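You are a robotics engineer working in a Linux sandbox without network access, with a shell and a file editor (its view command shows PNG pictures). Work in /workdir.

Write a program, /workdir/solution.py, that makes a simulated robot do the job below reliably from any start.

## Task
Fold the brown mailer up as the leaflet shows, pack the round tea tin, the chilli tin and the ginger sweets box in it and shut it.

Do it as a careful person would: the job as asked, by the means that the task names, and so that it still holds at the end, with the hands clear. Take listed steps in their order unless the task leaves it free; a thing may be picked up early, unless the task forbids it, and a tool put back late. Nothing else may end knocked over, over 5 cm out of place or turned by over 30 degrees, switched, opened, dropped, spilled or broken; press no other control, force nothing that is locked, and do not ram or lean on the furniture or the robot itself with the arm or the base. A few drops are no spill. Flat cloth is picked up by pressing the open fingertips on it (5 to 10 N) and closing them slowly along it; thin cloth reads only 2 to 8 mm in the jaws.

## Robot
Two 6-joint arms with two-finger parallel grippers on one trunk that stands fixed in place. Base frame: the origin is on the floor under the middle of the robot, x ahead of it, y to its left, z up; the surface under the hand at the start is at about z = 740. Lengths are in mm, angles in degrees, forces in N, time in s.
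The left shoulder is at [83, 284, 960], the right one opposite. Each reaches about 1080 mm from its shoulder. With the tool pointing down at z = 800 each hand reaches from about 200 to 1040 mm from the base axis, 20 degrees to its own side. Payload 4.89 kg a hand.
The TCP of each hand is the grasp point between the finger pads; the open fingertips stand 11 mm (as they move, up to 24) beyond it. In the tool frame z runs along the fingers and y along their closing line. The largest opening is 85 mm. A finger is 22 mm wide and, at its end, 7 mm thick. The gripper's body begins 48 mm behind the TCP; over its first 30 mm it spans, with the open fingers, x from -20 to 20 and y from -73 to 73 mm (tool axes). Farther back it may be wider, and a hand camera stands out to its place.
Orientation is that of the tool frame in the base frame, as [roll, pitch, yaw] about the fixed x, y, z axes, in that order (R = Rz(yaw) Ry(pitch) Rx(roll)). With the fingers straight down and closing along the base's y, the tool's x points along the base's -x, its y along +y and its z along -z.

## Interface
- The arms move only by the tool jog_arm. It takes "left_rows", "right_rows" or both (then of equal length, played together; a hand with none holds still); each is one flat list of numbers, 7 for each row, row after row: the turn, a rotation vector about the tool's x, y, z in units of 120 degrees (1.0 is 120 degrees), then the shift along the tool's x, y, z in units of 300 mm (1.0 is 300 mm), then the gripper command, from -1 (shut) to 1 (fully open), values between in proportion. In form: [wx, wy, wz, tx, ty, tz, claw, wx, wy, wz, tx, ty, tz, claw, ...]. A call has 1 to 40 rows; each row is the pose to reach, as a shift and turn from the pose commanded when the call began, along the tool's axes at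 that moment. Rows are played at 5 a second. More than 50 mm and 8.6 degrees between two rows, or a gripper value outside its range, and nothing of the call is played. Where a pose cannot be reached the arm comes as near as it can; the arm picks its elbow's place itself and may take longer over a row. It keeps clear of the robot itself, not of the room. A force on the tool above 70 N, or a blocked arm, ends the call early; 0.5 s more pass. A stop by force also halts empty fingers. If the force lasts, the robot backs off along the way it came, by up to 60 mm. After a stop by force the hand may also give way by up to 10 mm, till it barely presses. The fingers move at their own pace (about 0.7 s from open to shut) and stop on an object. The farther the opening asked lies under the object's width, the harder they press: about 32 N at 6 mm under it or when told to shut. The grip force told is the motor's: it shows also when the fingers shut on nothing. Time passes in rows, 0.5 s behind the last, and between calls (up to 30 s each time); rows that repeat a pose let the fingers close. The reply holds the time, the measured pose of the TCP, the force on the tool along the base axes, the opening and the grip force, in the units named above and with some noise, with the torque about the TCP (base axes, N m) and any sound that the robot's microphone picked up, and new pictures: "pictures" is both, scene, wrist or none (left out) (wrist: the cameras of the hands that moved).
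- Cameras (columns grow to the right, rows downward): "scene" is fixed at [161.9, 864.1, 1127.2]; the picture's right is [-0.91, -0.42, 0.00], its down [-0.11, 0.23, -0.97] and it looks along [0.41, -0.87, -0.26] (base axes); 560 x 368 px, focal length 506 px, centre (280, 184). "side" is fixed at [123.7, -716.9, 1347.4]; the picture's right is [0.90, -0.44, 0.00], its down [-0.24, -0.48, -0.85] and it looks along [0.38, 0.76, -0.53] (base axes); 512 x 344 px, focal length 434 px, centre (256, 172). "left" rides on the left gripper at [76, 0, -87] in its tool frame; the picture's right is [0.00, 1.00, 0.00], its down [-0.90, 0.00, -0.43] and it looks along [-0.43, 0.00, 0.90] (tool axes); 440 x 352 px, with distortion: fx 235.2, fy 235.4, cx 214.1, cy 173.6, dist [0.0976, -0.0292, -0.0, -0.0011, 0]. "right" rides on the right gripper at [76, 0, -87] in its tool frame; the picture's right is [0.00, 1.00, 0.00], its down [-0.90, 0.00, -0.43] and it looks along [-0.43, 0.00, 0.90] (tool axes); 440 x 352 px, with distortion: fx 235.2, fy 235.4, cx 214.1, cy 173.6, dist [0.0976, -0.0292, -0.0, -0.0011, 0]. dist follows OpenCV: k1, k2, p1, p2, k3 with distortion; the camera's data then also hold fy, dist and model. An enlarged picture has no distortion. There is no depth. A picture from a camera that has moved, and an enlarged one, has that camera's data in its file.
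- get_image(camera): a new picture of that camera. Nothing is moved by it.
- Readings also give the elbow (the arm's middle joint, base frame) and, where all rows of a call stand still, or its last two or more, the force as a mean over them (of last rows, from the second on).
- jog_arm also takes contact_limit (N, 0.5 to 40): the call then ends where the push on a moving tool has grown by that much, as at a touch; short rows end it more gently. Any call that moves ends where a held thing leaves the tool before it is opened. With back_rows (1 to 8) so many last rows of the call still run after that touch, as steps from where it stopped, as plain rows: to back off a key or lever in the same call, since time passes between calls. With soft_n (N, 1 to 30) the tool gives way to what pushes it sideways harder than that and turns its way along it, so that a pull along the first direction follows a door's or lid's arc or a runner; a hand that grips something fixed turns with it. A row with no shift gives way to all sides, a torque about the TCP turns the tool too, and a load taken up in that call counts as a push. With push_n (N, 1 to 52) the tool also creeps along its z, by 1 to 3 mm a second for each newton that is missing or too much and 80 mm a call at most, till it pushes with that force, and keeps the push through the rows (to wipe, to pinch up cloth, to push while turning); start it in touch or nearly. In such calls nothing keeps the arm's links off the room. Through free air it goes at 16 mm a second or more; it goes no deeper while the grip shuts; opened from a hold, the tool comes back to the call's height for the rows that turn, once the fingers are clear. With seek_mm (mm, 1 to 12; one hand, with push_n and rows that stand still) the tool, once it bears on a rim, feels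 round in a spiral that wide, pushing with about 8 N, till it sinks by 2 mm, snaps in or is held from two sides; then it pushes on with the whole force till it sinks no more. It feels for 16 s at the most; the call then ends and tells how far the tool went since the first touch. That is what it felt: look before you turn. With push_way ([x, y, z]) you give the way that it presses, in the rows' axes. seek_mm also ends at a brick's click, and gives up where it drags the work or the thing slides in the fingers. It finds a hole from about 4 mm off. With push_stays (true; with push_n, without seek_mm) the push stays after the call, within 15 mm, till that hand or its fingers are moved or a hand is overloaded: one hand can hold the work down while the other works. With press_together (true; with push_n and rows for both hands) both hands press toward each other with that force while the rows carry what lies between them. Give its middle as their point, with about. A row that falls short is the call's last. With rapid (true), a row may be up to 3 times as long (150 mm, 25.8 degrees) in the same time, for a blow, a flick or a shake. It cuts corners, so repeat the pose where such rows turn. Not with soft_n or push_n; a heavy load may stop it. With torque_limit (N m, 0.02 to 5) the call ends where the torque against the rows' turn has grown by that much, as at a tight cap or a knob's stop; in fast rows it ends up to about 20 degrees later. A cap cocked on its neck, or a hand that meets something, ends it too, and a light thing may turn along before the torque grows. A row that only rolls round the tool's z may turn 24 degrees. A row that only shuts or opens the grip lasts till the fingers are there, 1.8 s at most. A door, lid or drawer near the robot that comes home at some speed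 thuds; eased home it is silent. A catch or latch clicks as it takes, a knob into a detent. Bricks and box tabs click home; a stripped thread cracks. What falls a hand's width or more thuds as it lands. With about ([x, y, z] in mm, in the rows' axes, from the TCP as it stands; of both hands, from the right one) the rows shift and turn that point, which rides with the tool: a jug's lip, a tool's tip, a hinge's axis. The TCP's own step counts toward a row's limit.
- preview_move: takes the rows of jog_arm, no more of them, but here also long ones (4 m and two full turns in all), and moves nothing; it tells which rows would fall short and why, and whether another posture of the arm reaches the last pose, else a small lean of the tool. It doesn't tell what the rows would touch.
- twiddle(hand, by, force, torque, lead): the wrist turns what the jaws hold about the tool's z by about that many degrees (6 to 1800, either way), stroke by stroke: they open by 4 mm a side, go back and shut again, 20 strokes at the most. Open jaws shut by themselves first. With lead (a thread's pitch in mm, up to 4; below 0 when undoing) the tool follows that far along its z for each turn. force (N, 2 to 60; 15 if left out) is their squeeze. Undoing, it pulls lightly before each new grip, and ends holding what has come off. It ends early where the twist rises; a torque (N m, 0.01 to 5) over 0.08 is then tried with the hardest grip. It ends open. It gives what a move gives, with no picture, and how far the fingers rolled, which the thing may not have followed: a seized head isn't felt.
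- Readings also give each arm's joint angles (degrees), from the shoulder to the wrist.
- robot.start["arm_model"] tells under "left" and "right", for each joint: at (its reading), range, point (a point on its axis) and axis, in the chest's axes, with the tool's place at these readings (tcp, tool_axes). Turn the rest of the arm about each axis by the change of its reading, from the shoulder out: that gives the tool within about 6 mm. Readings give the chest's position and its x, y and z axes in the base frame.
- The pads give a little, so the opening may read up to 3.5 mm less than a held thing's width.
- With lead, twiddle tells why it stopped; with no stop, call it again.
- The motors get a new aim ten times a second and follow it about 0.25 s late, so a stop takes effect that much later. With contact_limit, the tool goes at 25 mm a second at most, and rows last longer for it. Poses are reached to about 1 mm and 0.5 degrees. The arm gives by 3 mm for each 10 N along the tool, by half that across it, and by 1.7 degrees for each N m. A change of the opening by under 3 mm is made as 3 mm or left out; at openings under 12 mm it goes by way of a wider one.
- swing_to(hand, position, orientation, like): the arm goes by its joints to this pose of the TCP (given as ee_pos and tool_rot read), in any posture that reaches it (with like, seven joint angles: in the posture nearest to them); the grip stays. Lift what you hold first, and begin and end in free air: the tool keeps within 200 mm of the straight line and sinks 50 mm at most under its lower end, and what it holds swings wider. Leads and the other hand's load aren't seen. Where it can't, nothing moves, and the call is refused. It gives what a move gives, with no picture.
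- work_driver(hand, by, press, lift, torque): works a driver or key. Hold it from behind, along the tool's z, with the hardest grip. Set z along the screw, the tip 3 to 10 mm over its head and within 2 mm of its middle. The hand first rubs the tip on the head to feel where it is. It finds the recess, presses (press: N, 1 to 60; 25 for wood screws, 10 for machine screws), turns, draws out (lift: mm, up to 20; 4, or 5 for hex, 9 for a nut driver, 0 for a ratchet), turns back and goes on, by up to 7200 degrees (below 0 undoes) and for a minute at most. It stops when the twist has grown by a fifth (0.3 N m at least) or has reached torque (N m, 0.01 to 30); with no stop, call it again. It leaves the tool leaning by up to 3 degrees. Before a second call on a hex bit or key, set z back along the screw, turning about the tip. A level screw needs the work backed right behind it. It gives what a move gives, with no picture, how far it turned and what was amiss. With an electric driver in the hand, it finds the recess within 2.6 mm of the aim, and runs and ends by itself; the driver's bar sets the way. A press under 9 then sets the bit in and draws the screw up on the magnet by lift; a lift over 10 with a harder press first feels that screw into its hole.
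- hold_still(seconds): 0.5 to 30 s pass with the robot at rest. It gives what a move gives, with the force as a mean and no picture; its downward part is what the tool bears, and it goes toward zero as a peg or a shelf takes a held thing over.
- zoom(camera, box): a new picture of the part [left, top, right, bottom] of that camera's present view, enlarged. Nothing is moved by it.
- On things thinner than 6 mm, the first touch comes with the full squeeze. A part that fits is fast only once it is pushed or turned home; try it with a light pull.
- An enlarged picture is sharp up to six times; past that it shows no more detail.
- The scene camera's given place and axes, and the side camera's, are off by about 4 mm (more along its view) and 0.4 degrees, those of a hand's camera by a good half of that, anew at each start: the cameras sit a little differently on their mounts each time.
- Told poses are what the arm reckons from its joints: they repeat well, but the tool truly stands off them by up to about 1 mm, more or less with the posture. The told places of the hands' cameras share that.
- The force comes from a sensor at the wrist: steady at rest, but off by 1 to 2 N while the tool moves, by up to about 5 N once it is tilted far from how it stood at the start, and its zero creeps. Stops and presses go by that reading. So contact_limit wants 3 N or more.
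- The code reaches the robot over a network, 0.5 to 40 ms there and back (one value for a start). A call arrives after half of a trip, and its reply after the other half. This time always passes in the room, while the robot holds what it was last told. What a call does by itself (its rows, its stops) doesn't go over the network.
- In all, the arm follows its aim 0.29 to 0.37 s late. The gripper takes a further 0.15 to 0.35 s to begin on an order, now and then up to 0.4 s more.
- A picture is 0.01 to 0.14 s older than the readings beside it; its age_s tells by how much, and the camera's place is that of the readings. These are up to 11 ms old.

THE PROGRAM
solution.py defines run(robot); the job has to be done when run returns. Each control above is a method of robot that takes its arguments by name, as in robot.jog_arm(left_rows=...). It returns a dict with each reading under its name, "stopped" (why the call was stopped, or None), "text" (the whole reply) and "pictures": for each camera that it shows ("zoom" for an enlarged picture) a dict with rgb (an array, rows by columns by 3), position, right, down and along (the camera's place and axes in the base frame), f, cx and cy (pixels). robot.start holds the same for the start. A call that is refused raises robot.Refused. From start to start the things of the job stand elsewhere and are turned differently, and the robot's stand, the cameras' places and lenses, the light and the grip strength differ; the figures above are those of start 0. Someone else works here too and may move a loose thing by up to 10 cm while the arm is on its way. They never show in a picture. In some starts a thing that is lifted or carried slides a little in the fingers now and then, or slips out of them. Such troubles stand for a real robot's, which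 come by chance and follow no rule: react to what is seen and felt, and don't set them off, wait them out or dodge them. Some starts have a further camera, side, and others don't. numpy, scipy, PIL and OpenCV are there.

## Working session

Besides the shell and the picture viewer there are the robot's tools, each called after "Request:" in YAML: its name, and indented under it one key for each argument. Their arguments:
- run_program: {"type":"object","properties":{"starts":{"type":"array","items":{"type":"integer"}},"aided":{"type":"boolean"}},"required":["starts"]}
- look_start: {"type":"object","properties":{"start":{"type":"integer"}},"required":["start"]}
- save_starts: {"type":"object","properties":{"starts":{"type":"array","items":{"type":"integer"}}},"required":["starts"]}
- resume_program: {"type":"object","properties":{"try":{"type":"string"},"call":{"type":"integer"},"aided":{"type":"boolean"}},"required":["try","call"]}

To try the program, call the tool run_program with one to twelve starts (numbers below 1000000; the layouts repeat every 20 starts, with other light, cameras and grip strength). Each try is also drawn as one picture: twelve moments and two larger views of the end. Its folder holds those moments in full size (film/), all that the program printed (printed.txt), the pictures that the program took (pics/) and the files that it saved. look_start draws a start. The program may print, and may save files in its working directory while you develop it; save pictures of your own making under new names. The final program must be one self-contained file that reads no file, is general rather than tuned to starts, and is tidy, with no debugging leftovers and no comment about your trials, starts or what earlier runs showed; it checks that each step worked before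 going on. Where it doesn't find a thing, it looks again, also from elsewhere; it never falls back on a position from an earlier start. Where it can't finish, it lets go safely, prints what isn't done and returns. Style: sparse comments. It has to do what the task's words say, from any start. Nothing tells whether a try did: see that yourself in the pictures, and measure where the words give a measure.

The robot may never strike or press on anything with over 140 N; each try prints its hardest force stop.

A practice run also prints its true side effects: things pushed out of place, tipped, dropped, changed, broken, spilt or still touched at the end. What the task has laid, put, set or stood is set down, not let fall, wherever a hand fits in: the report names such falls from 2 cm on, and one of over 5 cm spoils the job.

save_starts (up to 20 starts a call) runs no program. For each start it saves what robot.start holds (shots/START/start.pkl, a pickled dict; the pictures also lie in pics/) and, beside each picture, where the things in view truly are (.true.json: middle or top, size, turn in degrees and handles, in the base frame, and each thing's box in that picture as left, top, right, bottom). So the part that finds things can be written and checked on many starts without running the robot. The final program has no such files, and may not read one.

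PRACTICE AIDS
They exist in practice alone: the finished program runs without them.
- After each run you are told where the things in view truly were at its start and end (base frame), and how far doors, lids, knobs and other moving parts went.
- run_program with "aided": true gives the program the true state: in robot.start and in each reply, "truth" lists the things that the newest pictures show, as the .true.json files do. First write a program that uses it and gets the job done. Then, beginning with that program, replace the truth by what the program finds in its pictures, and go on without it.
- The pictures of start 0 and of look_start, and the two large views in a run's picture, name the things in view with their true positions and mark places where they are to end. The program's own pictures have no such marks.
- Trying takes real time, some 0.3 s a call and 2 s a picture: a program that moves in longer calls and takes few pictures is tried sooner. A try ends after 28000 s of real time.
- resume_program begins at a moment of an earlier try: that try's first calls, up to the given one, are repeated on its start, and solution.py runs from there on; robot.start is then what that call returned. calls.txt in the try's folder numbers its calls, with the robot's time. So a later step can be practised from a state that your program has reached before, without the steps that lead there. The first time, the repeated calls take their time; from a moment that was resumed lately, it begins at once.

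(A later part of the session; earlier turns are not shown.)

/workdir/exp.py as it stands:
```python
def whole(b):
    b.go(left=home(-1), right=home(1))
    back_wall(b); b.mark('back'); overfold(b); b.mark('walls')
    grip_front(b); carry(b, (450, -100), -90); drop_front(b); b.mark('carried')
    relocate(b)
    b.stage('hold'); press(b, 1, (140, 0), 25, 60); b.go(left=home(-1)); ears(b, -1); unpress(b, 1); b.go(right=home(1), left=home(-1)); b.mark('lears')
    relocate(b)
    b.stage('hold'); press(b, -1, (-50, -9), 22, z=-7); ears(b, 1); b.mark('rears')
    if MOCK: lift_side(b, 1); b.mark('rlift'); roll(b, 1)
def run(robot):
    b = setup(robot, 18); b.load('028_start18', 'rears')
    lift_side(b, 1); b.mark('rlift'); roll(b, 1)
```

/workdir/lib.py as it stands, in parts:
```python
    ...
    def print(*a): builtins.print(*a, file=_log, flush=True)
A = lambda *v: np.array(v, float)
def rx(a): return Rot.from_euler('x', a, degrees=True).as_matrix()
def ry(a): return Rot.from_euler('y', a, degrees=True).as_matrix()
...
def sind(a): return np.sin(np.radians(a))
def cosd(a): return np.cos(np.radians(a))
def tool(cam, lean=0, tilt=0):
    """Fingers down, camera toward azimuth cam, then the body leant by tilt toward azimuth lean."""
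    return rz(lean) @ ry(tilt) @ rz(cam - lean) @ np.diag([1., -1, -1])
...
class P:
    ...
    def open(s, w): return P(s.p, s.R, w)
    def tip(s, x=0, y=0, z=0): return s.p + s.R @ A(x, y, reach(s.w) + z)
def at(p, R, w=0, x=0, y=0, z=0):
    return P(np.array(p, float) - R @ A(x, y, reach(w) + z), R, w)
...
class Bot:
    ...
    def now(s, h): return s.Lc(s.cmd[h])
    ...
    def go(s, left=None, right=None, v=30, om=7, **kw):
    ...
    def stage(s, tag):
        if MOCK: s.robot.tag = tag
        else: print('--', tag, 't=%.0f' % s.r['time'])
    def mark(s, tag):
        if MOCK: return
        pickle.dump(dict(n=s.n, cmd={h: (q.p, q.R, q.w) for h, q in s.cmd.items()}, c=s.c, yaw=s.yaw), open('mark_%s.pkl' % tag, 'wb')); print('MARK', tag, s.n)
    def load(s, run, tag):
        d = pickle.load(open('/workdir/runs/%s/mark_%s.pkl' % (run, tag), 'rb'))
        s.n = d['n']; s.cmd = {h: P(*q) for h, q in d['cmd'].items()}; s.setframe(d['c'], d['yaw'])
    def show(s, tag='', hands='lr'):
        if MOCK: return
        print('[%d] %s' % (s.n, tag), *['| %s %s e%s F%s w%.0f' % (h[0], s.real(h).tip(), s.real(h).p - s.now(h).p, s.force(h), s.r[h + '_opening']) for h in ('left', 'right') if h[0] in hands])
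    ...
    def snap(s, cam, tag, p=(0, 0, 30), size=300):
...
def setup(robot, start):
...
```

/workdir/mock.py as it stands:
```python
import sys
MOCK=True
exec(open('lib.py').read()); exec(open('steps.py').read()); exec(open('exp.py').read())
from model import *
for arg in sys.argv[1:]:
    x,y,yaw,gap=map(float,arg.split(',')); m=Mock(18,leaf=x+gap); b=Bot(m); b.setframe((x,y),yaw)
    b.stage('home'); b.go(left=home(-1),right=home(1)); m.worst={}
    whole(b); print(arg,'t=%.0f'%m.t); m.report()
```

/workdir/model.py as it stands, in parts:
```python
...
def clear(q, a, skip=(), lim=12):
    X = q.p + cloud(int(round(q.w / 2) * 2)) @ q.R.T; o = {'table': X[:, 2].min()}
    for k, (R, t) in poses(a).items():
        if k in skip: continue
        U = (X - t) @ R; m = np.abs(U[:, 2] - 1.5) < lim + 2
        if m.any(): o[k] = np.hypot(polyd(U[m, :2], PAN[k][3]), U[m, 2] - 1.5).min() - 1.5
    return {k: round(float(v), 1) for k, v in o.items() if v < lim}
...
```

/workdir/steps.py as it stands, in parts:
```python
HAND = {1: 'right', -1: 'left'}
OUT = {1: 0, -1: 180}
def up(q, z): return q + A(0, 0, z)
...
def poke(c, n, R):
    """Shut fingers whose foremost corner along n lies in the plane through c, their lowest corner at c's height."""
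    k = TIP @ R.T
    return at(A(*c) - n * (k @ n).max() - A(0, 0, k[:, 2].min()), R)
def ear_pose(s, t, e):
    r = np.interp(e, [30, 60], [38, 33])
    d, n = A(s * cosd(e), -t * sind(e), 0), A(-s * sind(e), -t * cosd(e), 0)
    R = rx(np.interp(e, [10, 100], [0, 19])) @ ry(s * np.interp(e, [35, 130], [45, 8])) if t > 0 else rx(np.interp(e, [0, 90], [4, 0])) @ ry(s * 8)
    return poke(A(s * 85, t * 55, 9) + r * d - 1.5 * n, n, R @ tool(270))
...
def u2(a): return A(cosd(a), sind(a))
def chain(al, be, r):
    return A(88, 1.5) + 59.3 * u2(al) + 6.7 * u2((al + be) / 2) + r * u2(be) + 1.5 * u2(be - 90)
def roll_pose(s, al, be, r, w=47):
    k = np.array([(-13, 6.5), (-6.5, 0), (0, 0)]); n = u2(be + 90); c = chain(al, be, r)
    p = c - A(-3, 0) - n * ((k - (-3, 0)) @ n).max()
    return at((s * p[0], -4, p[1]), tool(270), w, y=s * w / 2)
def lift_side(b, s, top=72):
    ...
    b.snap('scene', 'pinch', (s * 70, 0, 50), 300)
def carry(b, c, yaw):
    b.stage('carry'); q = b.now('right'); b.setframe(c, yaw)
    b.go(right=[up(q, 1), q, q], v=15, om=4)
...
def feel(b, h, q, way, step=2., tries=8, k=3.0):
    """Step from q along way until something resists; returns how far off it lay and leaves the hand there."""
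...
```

```bash
cd /workdir; ./L | cut -c1-240; ./M 4 0.6
```

```text
/workdir/runs/029_start18
-- side+1 t=178
   feel: cmd 4.0 f 5.2 -> 2.4, real 1.6
   feel: cmd 8.0 f 6.0 -> 5.6, real 6.4
[66] s 20 | l [-39.3 -7.6 6.6] e[0.4 1.2 9.4] F[-2.0 -2.8 23.0] w0 | r [178.1 0.2 43.7] e[0.8 0.2 0.1] F[4.3 0.1 0.4] w47
   <67 sup> box [0.0 1.0 1.0] yaw 0 tilt 0, back 77, front 70, Lback ear -10, Lfront ear -8, Ltop 1, Rback ear 83, Rfront ear 80, Rinner 10, Router 9, Rtop 11
[68] s 45 | l [-39.3 -7.5 6.6] e[0.4 1.3 9.4] F[-1.7 -2.5 23.1] w0 | r [148.8 0.0 86.1] e[0.0 -0.0 -0.3] F[0.7 -0.3 -0.6] w47
   <69 sup> box [0.0 1.0 1.0] yaw 0 tilt 0, back 77, front 70, Lback ear -10, Lfront ear -8, Ltop 1, Rback ear 83, Rfront ear 80, Rinner -1, Rtop -1
[70] s 72 | l [-39.3 -7.4 6.6] e[0.4 1.4 9.4] F[-1.9 -2.3 23.3] w0 | r [101.3 0.0 115.7] e[-0.3 0.0 0.4] F[0.5 0.2 -0.2] w47
   <71 sup> box [0.0 1.0 1.0] yaw 0 tilt 0, back 77, front 70, Lback ear -10, Lfront ear -8, Llid wing 9, Ltop 1, lid 1, Rback ear 83, Rfront ear 80
   <73 srest> box [0.0 1.0 1.0] yaw 0 tilt 0, back 77, front 70, Lback ear -10, Lfront ear -8, Ltop 1, Rback ear 83, Rfront ear 80, Rinner -1, Router 1, Rtop -1
MARK rlift 73
-- roll+1 t=202
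[75] upright | l [-39.3 -7.3 6.6] e[0.4 1.5 9.4] F[-1.6 -2.0 23.2] w0 | r [122.9 -4.2 110.2] e[-0.1 -0.2 -0.2] F[0.0 0.0 0.0] w47
   <76 upright> box [1.0 1.0 1.0] yaw 0 tilt 0, back 77, front 70, Lback ear -10, Lfront ear -8, Llid wing 9, Ltop 1, lid 1, Rback ear 83, Rfront ear 80
[77] be 130 | l [-39.3 -7.3 6.6] e[0.4 1.5 9.4] F[-1.6 -1.7 22.7] w0 | r [92.0 -3.7 101.5] e[-0.5 0.3 0.5] F[-0.2 0.0 0.0] w47
   <78 be130> box [1.0 1.0 1.0] yaw 0 tilt 0, back 77, front 70, Lback ear -10, Lfront ear -8, Ltop 1, lid 1, Rback ear 83, Rfront ear 80, Router 1
[79] be 160 | l [-39.2 -7.3 6.6] e[0.5 1.5 9.4] F[-1.4 -1.7 22.5] w0 | r [76.1 -3.7 83.1] e[-0.1 0.3 0.6] F[-0.1 -0.4 -0.1] w47
   <80 be160> box [1.0 1.0 1.0] yaw 0 tilt 0, back 77, front 70, Lback ear -10, Lfront ear -8, Ltop 1, lid 1, Rback ear 83, Rfront ear 80, Router 1
[81] be 190 | l [-39.1 -7.1 6.4] e[0.6 1.7 9.2] F[-1.4 -2.0 23.0] w0 | r [71.5 -4.0 60.3] e[-0.3 0.0 0.1] F[-0.6 -0.3 0.0] w47
   <82 be190> box [1.0 1.0 1.0] yaw 0 tilt 0, back 77, front 70, Lback ear -10, Lfront ear -8, Ltop 1, Rback ear 83, Rfront ear 80, Router 1, Rtop -1
[83] z 45 | l [-39.1 -7.1 6.4] e[0.6 1.7 9.2] F[-1.3 -1.5 22.9] w0 | r [66.9 -3.7 45.5] e[-0.6 0.3 0.5] F[0.1 -0.6 0.4] w47
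   <84 z45> box [1.0 1.0 1.0] yaw 0 tilt 0, back 77, front 70, Lback ear -10, Lfront ear -8, Ltop 1, Rback ear 83, Rfront ear 80, Router 1, Rtop -1
[85] z 30 | l [-39.0 -7.6 6.4] e[0.7 1.3 9.2] F[-1.2 -2.9 23.3] w0 | r [68.2 -0.9 34.7] e[0.5 2.9 4.6] F[2.2 5.4 10.3] w48
   <86 z30> box [1.0 -0.0 1.0] yaw -1 tilt 0, back 78, front 80, Lback ear -10, Lfront ear -8, Ltop 1, Rback ear 81, Rfront ear 78, Router 1, Rtop -1
[87] z 16 | l [-39.1 -7.5 6.4] e[0.6 1.3 9.2] F[-1.6 -1.4 22.5] w0 | r [72.9 -0.8 31.0] e[4.4 2.9 14.4] F[15.1 -2.1 36.2] w50
   <88 z16> box [1.0 -0.0 1.0] yaw -1 tilt 0, back 81, front 83, Lback ear -10, Lfront ear -8, Ltop 1, Rback ear 74, Rfront ear 70, Router 1, Rtop -1
MARK down+1 88
[89] w 38 | l [-39.3 -7.5 6.4] e[0.4 1.3 9.2] F[-2.1 -1.4 22.4] w0 | r [77.3 -0.7 31.0] e[4.3 3.0 14.4] F[16.5 -1.4 38.1] w42
[90] w 29 | l [-39.5 -7.0 6.4] e[0.2 1.8 9.2] F[-3.4 -1.4 23.3] w0 | r [76.3 -3.5 16.4] e[-0.3 0.5 0.4] F[-0.2 -0.3 0.1] w29
[91] w 20 | l [-39.5 -6.9 6.4] e[0.2 1.9 9.2] F[-3.2 -1.3 22.8] w0 | r [80.7 -3.6 16.4] e[-0.3 0.4 0.4] F[-0.7 -0.2 0.1] w20
[92] w 14 | l [-39.5 -6.9 6.4] e[0.2 1.9 9.2] F[-3.2 -1.3 22.8] w0 | r [84.4 -3.5 16.4] e[0.3 0.5 0.4] F[-0.3 0.3 0.0] w14
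[93] w 8 | l [-39.5 -6.9 6.4] e[0.2 1.9 9.2] F[-2.9 -1.2 22.9] w0 | r [86.6 -3.5 16.7] e[-0.5 0.5 0.7] F[-0.4 -0.3 0.0] w8
[94] w 0 | l [-39.5 -6.9 6.4] e[0.2 1.9 9.2] F[-2.8 -1.2 22.9] w0 | r [91.0 -3.6 16.2] e[-0.1 0.4 0.2] F[-0.5 -0.3 -0.1] w0
   <95 pinch> box [0.0 2.0 1.0] yaw 0 tilt 0, back 84, front 80, Lback ear -10, Lfront ear -8, Rback ear 76, Rfront ear 66, Rinner -1, Router 1, Rtop -1
```

View /workdir/v/m.png

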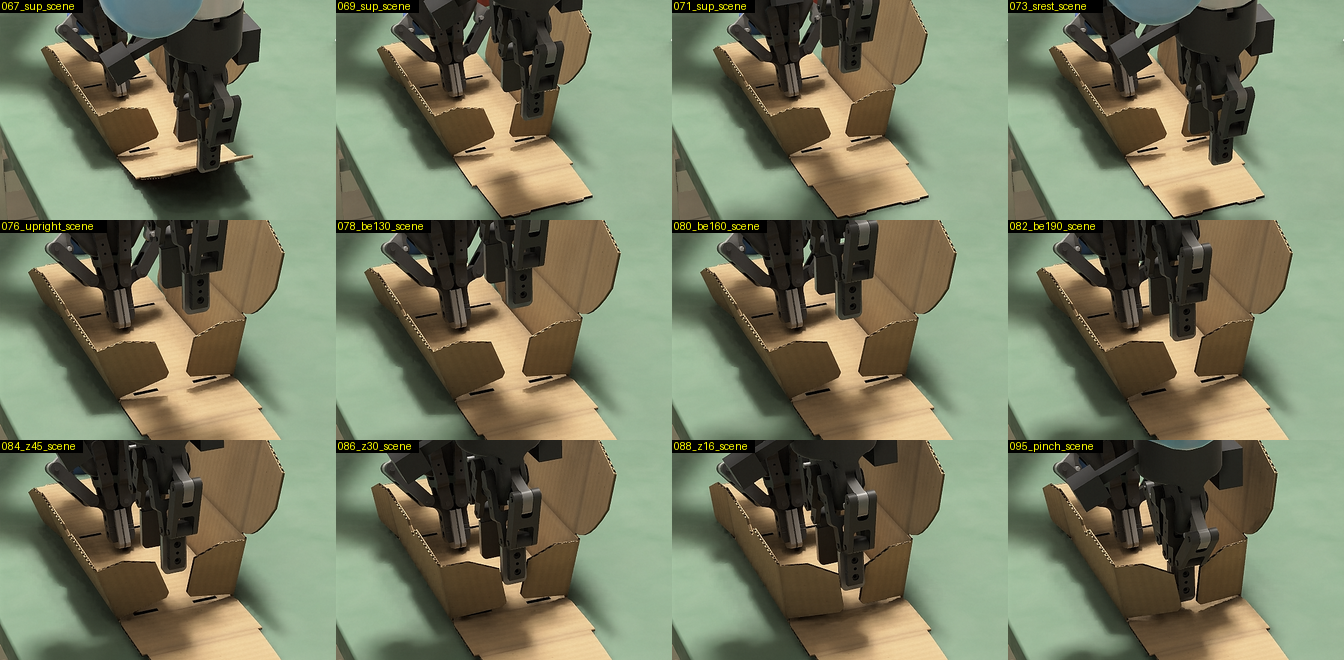

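```bash
cd /workdir; python3 - <<'E'
s=open('steps.py').read()
a=s.index('def roll_pose'); z=s.index('def carry')
new='''def lift_side(b, s, top=80):
    h = HAND[s]; b.stage('side%+d' % s)
    F = lambda x, z: at((s * x, 0, z), tool(270, OUT[s], 8), 40, y=-s * 20)
    b.go(**{h: [F(219, 90), F(219, 10)]})
    z0 = 2.6 - feel(b, h, F(219, 2), A(0, 0, -1), k=3.3)
    x0 = 217 - feel(b, h, F(217, z0), A(-s, 0, 0), k=2.5) - 63.7
    def arc(a, out=0):
        return F(*(A(x0, z0) + 6.7 * u2(a / 2) + (57 + out - np.interp(a, [0, 10, 50, 80], [2.5, 3, 4, 7])) * u2(a)))
    for lo, hi in ((0, 25), (25, 50), (50, top)): b.go(**{h: [arc(x) for x in np.arange(lo, hi + .1, 5)] + [arc(hi)] * 2}, v=10); b.show('s %d' % hi); b.snap('scene', 'sup', (s * 100, 0, 50), 350)
    b.go(**{h: [arc(a, np.interp(a, [30, 45, top], [22, 8, 0])) for a in np.arange(top - 10, 25, -10)]})
    b.snap('scene', 'srest', (s * 100, 0, 50), 350)
def roll_pose(s, al, be, r, lean=42, w=None):
    """The inner finger on the inner wall; without w, the outer finger on the upright outer wall."""
    c = chain(al, be, r); n = u2(be + 90); p = c
    for _ in range(4):
        if w is None or al == 90:
            o = A(89, min(50, p[1])); d = p - o; lean, ww = np.degrees(np.arctan2(d[1], -d[0])), np.hypot(*d)
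        else: ww = np.clip((p[1] - 16) / sind(lean), 0, w)
        y, z = u2(180 - lean), u2(90 - lean)
        k = np.array([0 * y, 6.5 * y, 13 * y + 6.5 * z])
        p = c - k[np.argmax(k @ n)] if be > 180 - lean - 1e-9 else c - n * (k @ n).max() - 3 * y
    return at((s * p[0], -4, p[1]), tool(270, OUT[s], lean), ww, y=s * ww / 2)
def roll(b, s):
    h = HAND[s]; b.stage('roll%+d' % s)
    R1 = lambda a: roll_pose(s, a, a + np.interp(a, [0, 20, 88], [22, 40, 60]), np.interp(a, [0, 40, 88], [38, 28, 32]), w=48)
    q = R1(0) + A(s * 45, 0, 0)
    b.go(**{h: [up(b.now(h), 10) + A(s * 30, 0, 0), up(q, 30), q, q]})
    for lo, hi in ((0, 40), (40, 88)):
        b.go(**{h: [R1(a) for a in np.arange(lo, hi, 4)] + [R1(hi)] * 2}); b.show('al %d' % hi)
        b.snap('scene', 'al%d' % hi, (s * 70, 0, 50), 300)
    R2 = lambda be: roll_pose(s, 90, be, np.interp(be, [150, 190, 230], [33, 38, 43]))
    for lo, hi in ((150, 180), (180, 210), (210, 240), (240, 255), (255, 262)):
        b.go(**{h: [R2(x) for x in np.arange(lo, hi, 4)] + [R2(hi)] * 3}, om=4); b.show('be %d' % hi)
        b.snap('scene', 'be%d' % hi, (s * 70, 0, 50), 300)
    b.mark('down%+d' % s)
    b.go(**{h: [at((s * 84.6, -4, 16), tool(270), 0).open(0) + A(0, 0, 0)] * 5}); b.show('pinch')
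    b.snap('scene', 'pinch', (s * 70, 0, 50), 300)
'''
open('steps.py','w').write(s[:a]+new+s[z:])
E
cat > t8.py <<'E'
MOCK=True
exec(open('lib.py').read()); exec(open('steps.py').read())
from model import *
s=1; items=[]
R1 = lambda a: (a, a + np.interp(a, [0, 20, 88], [22, 40, 60]), np.interp(a, [0, 40, 88], [38, 28, 32]), 42, 48)
R2 = lambda be: (90, be, np.interp(be, [150, 190, 230], [33, 38, 43]))
for k in [R1(a) for a in (0,10,20,40,60,88)]+[R2(x) for x in (150,165,180,195,210,240,262)]:
    q=roll_pose(s,*k); al,be=k[:2]
    a=dict(front=85,back=85,Rfe=88,Rbe=88,Rout=al,Rtop=(be-al)/2,Rin=(be-al)/2)
    print(np.array(k[:3]), q.tip(y=q.w/2), q.tip(y=-q.w/2), 'w %.0f lean %.0f'%(q.w, np.degrees(np.arccos(-q.R[2,2]))), clear(q,a,lim=8))
E
python3 t8.py; python3 mock.py 400,-130,-90,330
```

```text
[0.0 22.0 38.0] [197.3 -4.0 0.1] [197.3 -4.0 0.1] w 0 lean 42 {'table': -4.2, 'Rin': -0.8}
[10.0 41.0 35.5] [191.4 -4.0 24.5] [200.9 -4.0 16.0] w 13 lean 42 {'Rin': 1.2}
[20.0 60.0 33.0] [178.7 -4.0 46.2] [212.3 -4.0 16.0] w 45 lean 42 {'Rin': 2.6}
[40.0 85.9 28.0] [148.5 -4.0 70.9] [184.1 -4.0 38.8] w 48 lean 42 {'Rin': 2.4}
[60.0 111.8 29.7] [113.4 -4.0 86.7] [149.1 -4.0 54.6] w 48 lean 42 {'Rin': 1.3}
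[88.0 148.0 32.0] [60.6 -4.0 84.9] [96.3 -4.0 52.8] w 48 lean 42 {'Rout': 5.0, 'Rin': 0.0}
[90.0 150.0 33.0] [56.8 -4.0 84.4] [89.0 -4.0 50.0] w 47 lean 47 {'Rfe': 1.4, 'Rbe': 2.9, 'Rout': -0.1, 'Rtop': 7.6, 'Rin': 0.3}
[90.0 165.0 34.9] [50.6 -4.0 76.6] [89.0 -4.0 50.0] w 47 lean 35 {'Rfe': 0.7, 'Rbe': 2.8, 'Rout': -0.8, 'Rtop': 5.2, 'Rin': -0.2}
[90.0 180.0 36.8] [46.5 -4.0 67.0] [89.0 -4.0 50.0] w 46 lean 22 {'Rfe': 1.2, 'Rbe': 2.9, 'Rout': -0.4, 'Rtop': 3.8, 'Rin': 0.1}
[90.0 195.0 38.6] [45.0 -4.0 56.3] [89.0 -4.0 50.0] w 44 lean 8 {'Rfe': 0.8, 'Rbe': 2.7, 'Rout': -0.7, 'Rtop': 0.9, 'Rin': -0.2}
[90.0 210.0 40.5] [46.4 -4.0 45.2] [89.0 -4.0 45.2] w 43 lean 0 {'Rfe': 0.5, 'Rbe': 0.7, 'Rout': -0.8, 'Rtop': -0.5, 'Rin': -0.2}
[90.0 240.0 43.0] [58.7 -4.0 26.0] [89.0 -4.0 26.0] w 30 lean 0 {'Rfe': 0.6, 'Rbe': 0.6, 'Rout': -0.6, 'Rtop': -0.2, 'Rin': -0.1}
[90.0 262.0 43.0] [73.8 -4.0 18.9] [89.0 -4.0 18.9] w 15 lean 0 {'Rfe': 1.2, 'Rbe': 1.2, 'Rout': -0.1, 'Rtop': 2.6, 'Rin': 0.4}
400,-130,-90,330 t=225
   unpin      pair 35 hand/hand
   ear+1+1    pair 41 hand/hand
   ear+1-1    pair 41 hand/hand
   roll+1     pair 36 hand/hand
```

```bash
cd /workdir; sed -i 's/np.interp(a, \[0, 20, 88\], \[22, 40, 60\]), np.interp(a, \[0, 40, 88\], \[38, 28, 32\])/np.interp(a, [0, 20, 88], [36, 42, 60]), np.interp(a, [0, 40, 88], [34, 28, 32])/' steps.py t8.py; python3 t8.py | head -3
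```

```text
[0.0 36.0 34.0] [192.6 -4.0 9.0] [192.6 -4.0 9.0] w 0 lean 42 {'table': 4.6, 'Rin': -0.8}
[10.0 49.0 32.5] [186.6 -4.0 28.2] [200.2 -4.0 16.0] w 18 lean 42 {'Rin': 3.1}
[20.0 62.0 31.0] [176.6 -4.0 45.7] [209.6 -4.0 16.0] w 44 lean 42 {'Rin': 3.1}
```

Request:
resume_program:
  try: "028_start18"
  call: 56
  aided: true

```text
start 18: the program ran to its end; ended at 224 s after 34 calls; force stops 0; side effects: parcel is still touched; parcel right side is still touched; parcel right inner is still touched; picture: runs/030_start18/film.png
truly, at the start (base frame, mm): brown mailer middle [460.0, -147.0, 741.0], turned -88.0 degrees; round tea tin middle [468.0, 153.0, 751.0], turned 128.0 degrees; brown mailer inside top [464.0, -147.0, 743.0], turned -88.0 degrees; chilli tin middle [572.0, 208.0, 752.0], turned 128.0 degrees; ginger sweets box middle [619.0, 106.0, 750.0], turned -68.0 degrees; brown mailer right back ear middle [546.0, -253.0, 741.0], turned to 0.0 degrees (shut 90.0, open 0.0); brown mailer right lid wing middle [629.0, -240.0, 741.0], turned to 0.0 degrees (shut 90.0, open 0.0); brown mailer right outer wall middle [464.0, -265.0, 741.0], turned to -0.0 degrees (shut 90.0, open 0.0); brown mailer right wall top middle [465.0, -298.0, 741.0], turned to 0.0 degrees (shut 90.0, open 0.0); brown mailer right inner wall middle [467.0, -330.0, 741.0], turned to 0.0 degrees (shut 90.0, open 0.0); brown mailer back wall middle [543.0, -144.0, 741.0], turned to -0.0 degrees (shut 90.0, open 0.0); brown mailer lid middle [625.0, -141.0, 741.0], turned to -0.0 degrees (shut 90.0, open 0.0); brown mailer right front ear middle [382.0, -259.0, 741.0], turned to -0.0 degrees (shut 90.0, open 0.0); brown mailer tuck flap middle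 [703.0, -138.0, 741.0], turned to -0.0 degrees (shut 90.0, open 0.0); brown mailer front wall middle [377.0, -150.0, 741.0], turned to 0.0 degrees (shut 90.0, open 0.0); mailer leaflet middle [864.0, -226.0, 873.0], turned -85.0 degrees
truly, at the end (base frame, mm): brown mailer middle [452.0, -103.0, 741.0], turned -90.0 degrees; round tea tin middle [468.0, 153.0, 751.0], turned 128.0 degrees; brown mailer inside top [456.0, -103.0, 743.0], turned -90.0 degrees; chilli tin middle [572.0, 208.0, 752.0], turned 128.0 degrees; ginger sweets box middle [619.0, 106.0, 750.0], turned -68.0 degrees; brown mailer right inner wall middle [452.0, -176.0, 778.0], turned to 118.7 degrees (shut 90.0, open 0.0); brown mailer right wall top middle [452.0, -189.0, 803.0], turned to 40.9 degrees (shut 90.0, open 0.0); brown mailer right outer wall middle [452.0, -191.0, 771.0], turned to 90.1 degrees (shut 90.0, open 0.0); brown mailer right front ear middle [411.0, -188.0, 776.0], turned to 89.5 degrees (shut 90.0, open 0.0); brown mailer right back ear middle [489.0, -188.0, 774.0], turned to 90.0 degrees (shut 90.0, open 0.0); brown mailer front wall middle [388.0, -103.0, 769.0], turned to 70.7 degrees (shut 90.0, open 0.0); brown mailer left outer wall middle [452.0, 15.0, 742.0], turned to 0.3 degrees (shut 90.0, open 0.0); brown mailer left front ear middle [385.0, 6.0, 767.0], turned to -8.0 degrees (shut 90.0, open 0.0); brown mailer back wall middle [512.0, -103.0, 770.0], turned to 77.2 degrees (shut 90.0, open 0.0); brown mailer left back ear middle [516.0, 6.0, 768.0], turned to -9.6 degrees (shut 90.0, open 0.0); brown mailer right lid wing middle [529.0, -201.0, 851.0], turned to 0.3 degrees (shut 90.0, open 0.0)
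truly, parts that move: brown mailer right back ear turns from 90 (shut) to 0 (open) degrees: 0 at the start, 0 to 95.4 on the way, 90 at the end; brown mailer right lid wing turns from 90 (shut) to 0 (open) degrees: 0 at the start, 0 to 0.3 on the way, 0.3 at the end; brown mailer right outer wall turns from 90 (shut) to 0 (open) degrees: -0 at the start, -0.1 to 91.5 on the way, 90.1 at the end; brown mailer right wall top turns from 90 (shut) to 0 (open) degrees: 0 at the start, 0 to 40.9 on the way, 40.9 at the end; brown mailer right inner wall turns from 90 (shut) to 0 (open) degrees: 0 at the start, -0.1 to 119.9 on the way, 118.7 at the end; brown mailer back wall turns from 90 (shut) to 0 (open) degrees: -0 at the start, -0 to 77.2 on the way, 77.2 at the end; brown mailer lid turns from 90 (shut) to 0 (open) degrees: -0 at the start, -0 to 1 on the way, 0.9 at the end; brown mailer right front ear turns from 90 (shut) to 0 (open) degrees: -0 at the start, -0 to 93.5 on the way, 89.5 at the end
```

```bash
cd /workdir; ./L | cut -c1-240 | sed 's/Lback ear -10, Lfront ear -8, //; s/Llid wing 9, //; s/Ltop 1, //'; ./M 4 0.6
```

```text
/workdir/runs/030_start18
-- side+1 t=178
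   feel: cmd 4.0 f 4.5 -> 2.6, real 1.6
   feel: cmd 8.0 f 3.2 -> 6.7, real 6.3
[66] s 25 | l [-39.4 -7.6 6.6] e[0.3 1.2 9.4] F[-2.2 -2.7 23.0] w0 | r [184.7 0.3 27.9] e[2.5 0.3 0.9] F[9.6 -1.0 2.7] w41
   <67 sup> box [0.0 1.0 1.0] yaw 0 tilt 0, back 77, front 70, Rback ear 83, Rfront ear 80, Rinner 12, Rtop 12
[68] s 50 | l [-39.5 -7.5 6.6] e[0.2 1.3 9.4] F[-2.7 -2.4 23.1] w0 | r [169.1 0.5 48.6] e[1.9 0.5 2.4] F[7.4 -1.2 5.7] w41
   <69 sup> box [0.0 1.0 1.0] yaw 0 tilt 0, back 77, front 70, Rback ear 83, Rfront ear 80, Rinner 39, Rtop 12
[70] s 80 | l [-39.5 -7.5 6.6] e[0.2 1.3 9.4] F[-2.1 -2.1 22.6] w0 | r [141.4 0.3 59.1] e[0.7 0.3 2.8] F[2.2 -1.7 7.1] w40
   <71 sup> box [0.0 1.0 1.0] yaw 0 tilt 0, back 77, front 70, Rback ear 83, Rfront ear 80, Rinner 80, Rtop 4
   <73 srest> box [0.0 1.0 1.0] yaw 0 tilt 0, back 77, front 70, Rback ear 83, Rfront ear 80, Rinner 39, Rtop 1
MARK rlift 73
-- roll+1 t=199
[75] al 40 | l [-39.5 -7.3 6.6] e[0.2 1.5 9.4] F[-2.2 -2.4 23.0] w0 | r [164.8 -3.9 55.3] e[-0.5 -0.0 0.1] F[2.9 1.3 2.0] w48
   <76 al40> box [0.0 1.0 1.0] yaw 0 tilt 0, back 77, front 70, Rback ear 83, Rfront ear 80, Rinner 72, Router 19, Rtop 9
[77] al 88 | l [-39.5 -7.3 6.6] e[0.2 1.5 9.4] F[-2.0 -1.9 23.0] w0 | r [77.9 -3.7 69.2] e[-0.5 0.2 0.3] F[2.2 0.1 3.6] w48
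   <78 al88> box [0.0 1.0 1.0] yaw 0 tilt 0, back 77, front 70, Rback ear 88, Rfront ear 88, Rinner 60, Router 86, Rtop 6
[79] be 180 | l [-39.3 -7.2 6.5] e[0.4 1.6 9.3] F[-2.1 -1.7 22.9] w0 | r [67.7 -4.0 60.0] e[-0.1 0.0 1.1] F[2.4 -0.4 2.7] w48
   <80 be180> box [0.0 1.0 1.0] yaw 0 tilt 0, back 77, front 70, Rback ear 94, Rfront ear 93, Rinner 77, Router 91, Rtop 10
[81] be 210 | l [-39.3 -7.2 6.5] e[0.4 1.6 9.3] F[-2.0 -1.9 23.0] w0 | r [67.4 -3.7 46.3] e[-0.3 0.2 1.1] F[0.5 -0.2 2.4] w42
   <82 be210> box [0.0 1.0 1.0] yaw 0 tilt 0, back 77, front 70, Rback ear 95, Rfront ear 94, Rinner 107, Router 92, Rtop 10
[83] be 240 | l [-39.3 -7.2 6.5] e[0.4 1.6 9.3] F[-1.8 -1.1 22.4] w0 | r [73.3 -3.3 32.0] e[-0.5 0.6 5.7] F[0.7 -0.9 13.7] w33
   <84 be240> box [0.0 2.0 1.0] yaw 0 tilt 0, back 77, front 70, Rback ear 90, Rfront ear 90, Rinner 120, Router 90, Rtop 21
[85] be 255 | l [-39.3 -7.2 6.5] e[0.4 1.6 9.3] F[-1.4 -0.8 22.7] w0 | r [75.4 -3.0 29.0] e[-3.4 0.9 7.9] F[-7.8 -3.1 20.7] w30
   <86 be255> box [0.0 2.0 1.0] yaw 0 tilt 0, back 77, front 70, Rback ear 90, Rfront ear 89, Rinner 117, Router 90, Rtop 30
[87] be 262 | l [-39.2 -7.1 6.5] e[0.5 1.7 9.3] F[-0.6 -1.0 22.6] w0 | r [77.1 -3.1 26.8] e[-4.2 0.8 7.4] F[-11.6 -0.7 17.7] w26
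   <88 be262> box [1.0 2.0 1.0] yaw 0 tilt 0, back 77, front 70, Rback ear 90, Rfront ear 89, Rinner 118, Router 90, Rtop 36
MARK down+1 88
[89] pinch | l [-39.0 -7.1 6.5] e[0.7 1.7 9.3] F[-0.0 -0.5 21.7] w0 | r [79.2 -3.0 24.2] e[-5.1 0.9 8.2] F[-13.4 -2.5 20.8] w22
   <90 pinch> box [1.0 2.0 1.0] yaw 0 tilt 0, back 77, front 71, Rback ear 90, Rfront ear 90, Rinner 119, Router 90, Rtop 41
```

View /workdir/v/m.png

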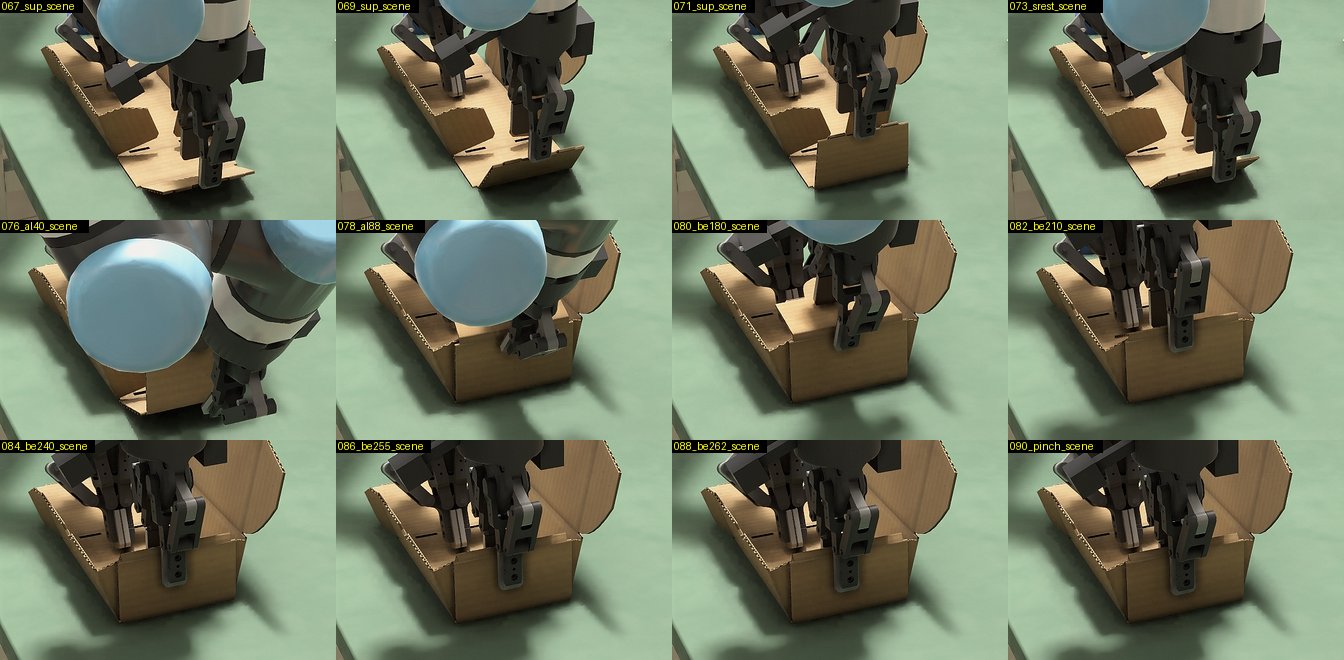

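```bash
cd /workdir; cat >> steps.py <<'E'
def square_pose(s, t, a):
    R = (rx(-22) @ ry(s * 45) if t > 0 else ry(s * 8)) @ tool(270); r = 32 if t > 0 else 40
    n = A(0, -t * sind(a), cosd(a))
    return poke(A(s * 70, t * (54 + r * cosd(a)), r * sind(a)) - 1.5 * n, n, R)
def square(b, s):
    h = HAND[s]; b.stage('square')
    q = square_pose(s, 1, 62)
    b.go(**{h: [ear_pose(s, 1, -25) + A(s * 50, -70, 90), q + A(s * 90, 0, 60), q + A(s * 35, 0, 12), q] + [square_pose(s, 1, a) for a in (70, 78, 84, 88, 91, 91, 91)]}); b.show('back')
    b.snap('scene', 'sqb', (s * 60, 0, 30), 300)
    p = square_pose(s, -1, 60)
    b.go(**{h: [q, q + A(s * 35, 0, 12), q + A(s * 90, 0, 60), p + A(s * 70, 0, 60), p + A(0, 0, 40), p] + [square_pose(s, -1, a) for a in (70, 78, 84, 88, 91, 91, 91)]}); b.show('front')
    b.snap('scene', 'sqf', (s * 60, 0, 30), 300)
    b.go(**{h: [p, p + A(0, 0, 50)]})
    b.snap('scene', 'sq', (s * 60, 0, 30), 300)
E
python3 - <<'E'
s=open('exp.py').read()
s=s.replace("if MOCK: lift_side(b, 1); b.mark('rlift'); roll(b, 1)","square(b, 1); lift_side(b, 1); b.mark('rlift'); roll(b, 1)")
s=s[:s.index('def run(robot)')]+'''def run(robot):
    b = setup(robot, 18); b.load('028_start18', 'rears')
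    square(b, 1); b.mark('sq'); lift_side(b, 1); b.mark('rlift'); roll(b, 1)
'''
open('exp.py','w').write(s)
s=open('steps.py').read()
s=s.replace("""    for lo, hi in ((0, 25), (25, 50), (50, top)): b.go(**{h: [arc(x) for x in np.arange(lo, hi + .1, 5)] + [arc(hi)] * 2}, v=10); b.show('s %d' % hi); b.snap('scene', 'sup', (s * 100, 0, 50), 350)
""","""    b.go(**{h: [arc(x) for x in np.arange(0, top + .1, 5)] + [arc(top)] * 2}, v=10); b.show('lifted')
""")
open('steps.py','w').write(s)
E
cat > t9.py <<'E'
MOCK=True
exec(open('lib.py').read()); exec(open('steps.py').read())
from model import *
for t in (1,-1):
  for a in (62,78,91):
    print(t,a,clear(square_pose(1,t,a),dict(front=a,back=a,Rfe=82,Rbe=82)))
E
python3 t9.py;  python3 mock.py 400,-130,-90,330 330,-100,-90,310
```

```text
1 62 {'back': -1.2, 'lid': -1.1, 'Rbe': -1.4, 'Rwing': -1.5}
1 78 {'back': -1.4, 'lid': 2.9, 'Rbe': 0.4, 'Rwing': -1.4}
1 91 {'back': 0.1, 'lid': 7.9, 'Rbe': 3.8, 'Rwing': 5.3}
-1 62 {'front': -1.5, 'Rfe': -1.3}
-1 78 {'front': -1.4, 'Rfe': 0.9}
-1 91 {'front': -0.0, 'Rfe': 4.2}
400,-130,-90,330 t=235
   unpin      pair 35 hand/hand
   ear+1+1    pair 41 hand/hand
   ear+1-1    pair 41 hand/hand
   roll+1     pair 36 hand/hand
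330,-100,-90,310 t=236
   unpin      pair 35 hand/hand
   ear+1+1    pair 41 hand/hand
   ear+1-1    pair 41 hand/hand
   roll+1     pair 36 hand/hand
```

Request:
resume_program:
  try: "028_start18"
  call: 56
  aided: true

```text
start 18: the program ran to its end; ended at 229 s after 33 calls; force stops 1, the hardest at 70 N; side effects: parcel is still touched; parcel right front ear is still touched; picture: runs/031_start18/film.png
truly, at the start (base frame, mm): brown mailer middle [460.0, -147.0, 741.0], turned -88.0 degrees; round tea tin middle [468.0, 153.0, 751.0], turned 128.0 degrees; brown mailer inside top [464.0, -147.0, 743.0], turned -88.0 degrees; chilli tin middle [572.0, 208.0, 752.0], turned 128.0 degrees; ginger sweets box middle [619.0, 106.0, 750.0], turned -68.0 degrees; brown mailer right back ear middle [546.0, -253.0, 741.0], turned to 0.0 degrees (shut 90.0, open 0.0); brown mailer right lid wing middle [629.0, -240.0, 741.0], turned to 0.0 degrees (shut 90.0, open 0.0); brown mailer right outer wall middle [464.0, -265.0, 741.0], turned to -0.0 degrees (shut 90.0, open 0.0); brown mailer right wall top middle [465.0, -298.0, 741.0], turned to 0.0 degrees (shut 90.0, open 0.0); brown mailer right inner wall middle [467.0, -330.0, 741.0], turned to 0.0 degrees (shut 90.0, open 0.0); brown mailer back wall middle [543.0, -144.0, 741.0], turned to -0.0 degrees (shut 90.0, open 0.0); brown mailer lid middle [625.0, -141.0, 741.0], turned to -0.0 degrees (shut 90.0, open 0.0); brown mailer right front ear middle [382.0, -259.0, 741.0], turned to -0.0 degrees (shut 90.0, open 0.0); brown mailer tuck flap middle [703.0, -138.0, 741.0], turned to -0.0 degrees (shut 90.0, open 0.0); brown mailer front wall middle [377.0, -150.0,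 741.0], turned to 0.0 degrees (shut 90.0, open 0.0); mailer leaflet middle [864.0, -226.0, 873.0], turned -85.0 degrees
truly, at the end (base frame, mm): brown mailer middle [461.0, -98.0, 741.0], turned -88.0 degrees; round tea tin middle [468.0, 153.0, 751.0], turned 128.0 degrees; brown mailer inside top [465.0, -98.0, 743.0], turned -88.0 degrees; chilli tin middle [572.0, 208.0, 752.0], turned 128.0 degrees; ginger sweets box middle [619.0, 106.0, 750.0], turned -68.0 degrees; brown mailer right front ear middle [422.0, -186.0, 777.0], turned to 87.5 degrees (shut 90.0, open 0.0); brown mailer right outer wall middle [466.0, -216.0, 741.0], turned to -0.0 degrees (shut 90.0, open 0.0); brown mailer right back ear middle [500.0, -185.0, 773.0], turned to 82.6 degrees (shut 90.0, open 0.0); brown mailer front wall middle [396.0, -101.0, 768.0], turned to 66.8 degrees (shut 90.0, open 0.0); brown mailer right wall top middle [468.0, -249.0, 742.0], turned to 0.8 degrees (shut 90.0, open 0.0); brown mailer left outer wall middle [457.0, 19.0, 742.0], turned to 0.1 degrees (shut 90.0, open 0.0); brown mailer left front ear middle [389.0, 7.0, 766.0], turned to -8.0 degrees (shut 90.0, open 0.0); brown mailer back wall middle [520.0, -96.0, 771.0], turned to 80.5 degrees (shut 90.0, open 0.0); brown mailer left back ear middle [519.0, 12.0, 769.0], turned to -9.5 degrees (shut 90.0, open 0.0); brown mailer right inner wall middle [469.0, -281.0, 742.0], turned to 0.9 degrees (shut 90.0, open 0.0); brown mailer left wall top middle [455.0, 52.0, 742.0], turned to 0.8 degrees (shut 90.0, open 0.0)
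truly, parts that move: brown mailer right back ear turns from 90 (shut) to 0 (open) degrees: 0 at the start, 0 to 82.8 on the way, 82.6 at the end; brown mailer right lid wing turns from 90 (shut) to 0 (open) degrees: 0 at the start, 0 to 0.3 on the way, 0.3 at the end; brown mailer right outer wall turns from 90 (shut) to 0 (open) degrees: -0 at the start, -0 to 0.6 on the way, -0 at the end; brown mailer right wall top turns from 90 (shut) to 0 (open) degrees: 0 at the start, 0 to 1.1 on the way, 0.8 at the end; brown mailer right inner wall turns from 90 (shut) to 0 (open) degrees: 0 at the start, -0.1 to 1.2 on the way, 0.9 at the end; brown mailer back wall turns from 90 (shut) to 0 (open) degrees: -0 at the start, -0 to 89.8 on the way, 80.5 at the end; brown mailer lid turns from 90 (shut) to 0 (open) degrees: -0 at the start, -0.2 to 1 on the way, -0.1 at the end; brown mailer right front ear turns from 90 (shut) to 0 (open) degrees: -0 at the start, -0 to 87.5 on the way, 87.5 at the end
```

```bash
cd /workdir; ./L | cut -c1-240 | sed 's/Lback ear -10, Lfront ear -8, //; s/Llid wing 9, //; s/Ltop 1, //; s/| l [^|]*//'; ./M 4 0.6
```

```text
/workdir/runs/031_start18
-- square t=178
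[57] back | r [70.1 67.7 41.2] e[0.2 0.7 0.5] F[1.6 5.1 2.9] w0
   <58 sqb> box [1.0 1.0 1.0] yaw 0 tilt 0, back 90, front 70, Rback ear 83
  [59] ['stopped in row 19 (right hand): the force on the tool passed its limit at 70 N (the readings are from after the stop); the commanded pose is now the measured one']
[59] front | r [70.0 -84.2 56.4] e[0.0 0.0 0.0] F[0.4 -1.2 4.5] w0
   <60 sqf> box [1.0 1.0 1.0] yaw 0 tilt 0, back 84, front 68, Rback ear 83, Rfront ear 80, Router 1
   <62 sq> box [-1.0 10.0 1.0] yaw 3 tilt 0, back 82, front 66, Rback ear 83, Rfront ear 80
MARK sq 62
-- side+1 t=189
   feel: cmd 2.0 f 3.1 -> 1.1, real 1.3
   feel: cmd 6.0 f 2.6 -> 5.0, real 5.4
[70] lifted | r [142.5 -0.2 57.3] e[0.2 -0.1 -0.5] F[0.7 -0.0 0.4] w40
   <72 srest> box [-7.0 10.0 1.0] yaw 3 tilt 0, back 81, front 66, Rfront ear 80, Rinner 1, Rtop 1
MARK rlift 72
-- roll+1 t=205
[74] al 40 | r [164.7 -4.3 54.3] e[-0.6 -0.3 -0.8] F[1.9 0.5 2.2] w48
   <75 al40> box [-6.0 11.0 1.0] yaw 3 tilt 0, back 81, front 66, Rback ear 83, Rfront ear 80, Rinner 1, Rtop 1
[76] al 88 | r [78.3 -3.7 68.6] e[-0.2 0.3 -0.2] F[1.5 0.8 3.0] w48
   <77 al88> box [-6.0 11.0 1.0] yaw 3 tilt 0, back 81, front 66, Rback ear 83, Rfront ear 80, Rtop 1
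[78] be 180 | r [67.4 -3.7 57.7] e[-0.3 0.2 -0.8] F[0.7 0.1 1.7] w45
   <79 be180> box [-6.0 11.0 1.0] yaw 3 tilt 0, back 81, front 66, Rback ear 83, Rfront ear 81, Rtop 1
[80] be 210 | r [67.5 -4.0 44.6] e[-0.2 0.0 -0.5] F[-0.0 -0.7 0.3] w42
   <81 be210> box [-6.0 11.0 1.0] yaw 3 tilt 0, back 81, front 66, Rback ear 83, Rfront ear 81, Rtop 1
[82] be 240 | r [73.2 -4.1 25.4] e[-0.7 0.0 -0.6] F[-0.4 0.1 0.5] w30
   <83 be240> box [-7.0 11.0 1.0] yaw 3 tilt 0, back 81, front 67, Rback ear 83, Rfront ear 82, Rtop 1
[84] be 255 | r [78.3 -4.1 19.8] e[-0.6 0.0 -0.7] F[-0.3 -0.3 0.4] w20
   <85 be255> box [-7.0 11.0 1.0] yaw 3 tilt 0, back 81, front 67, Rback ear 83, Rfront ear 82, Rinner 1, Rtop 1
[86] be 262 | r [81.5 -4.4 18.6] e[0.1 -0.3 -0.3] F[-0.3 -0.5 0.1] w15
   <87 be262> box [-7.0 11.0 1.0] yaw 3 tilt 0, back 81, front 67, Rback ear 83, Rfront ear 82, Rinner 1, Rtop 1
MARK down+1 87
[88] pinch | r [83.6 -4.0 15.8] e[-0.8 0.1 -0.0] F[-1.6 0.6 2.9] w3
   <89 pinch> box [-4.0 11.0 1.0] yaw 2 tilt 0, back 80, front 67, Rback ear 83, Rfront ear 88, Rinner 1, Rtop 1
```

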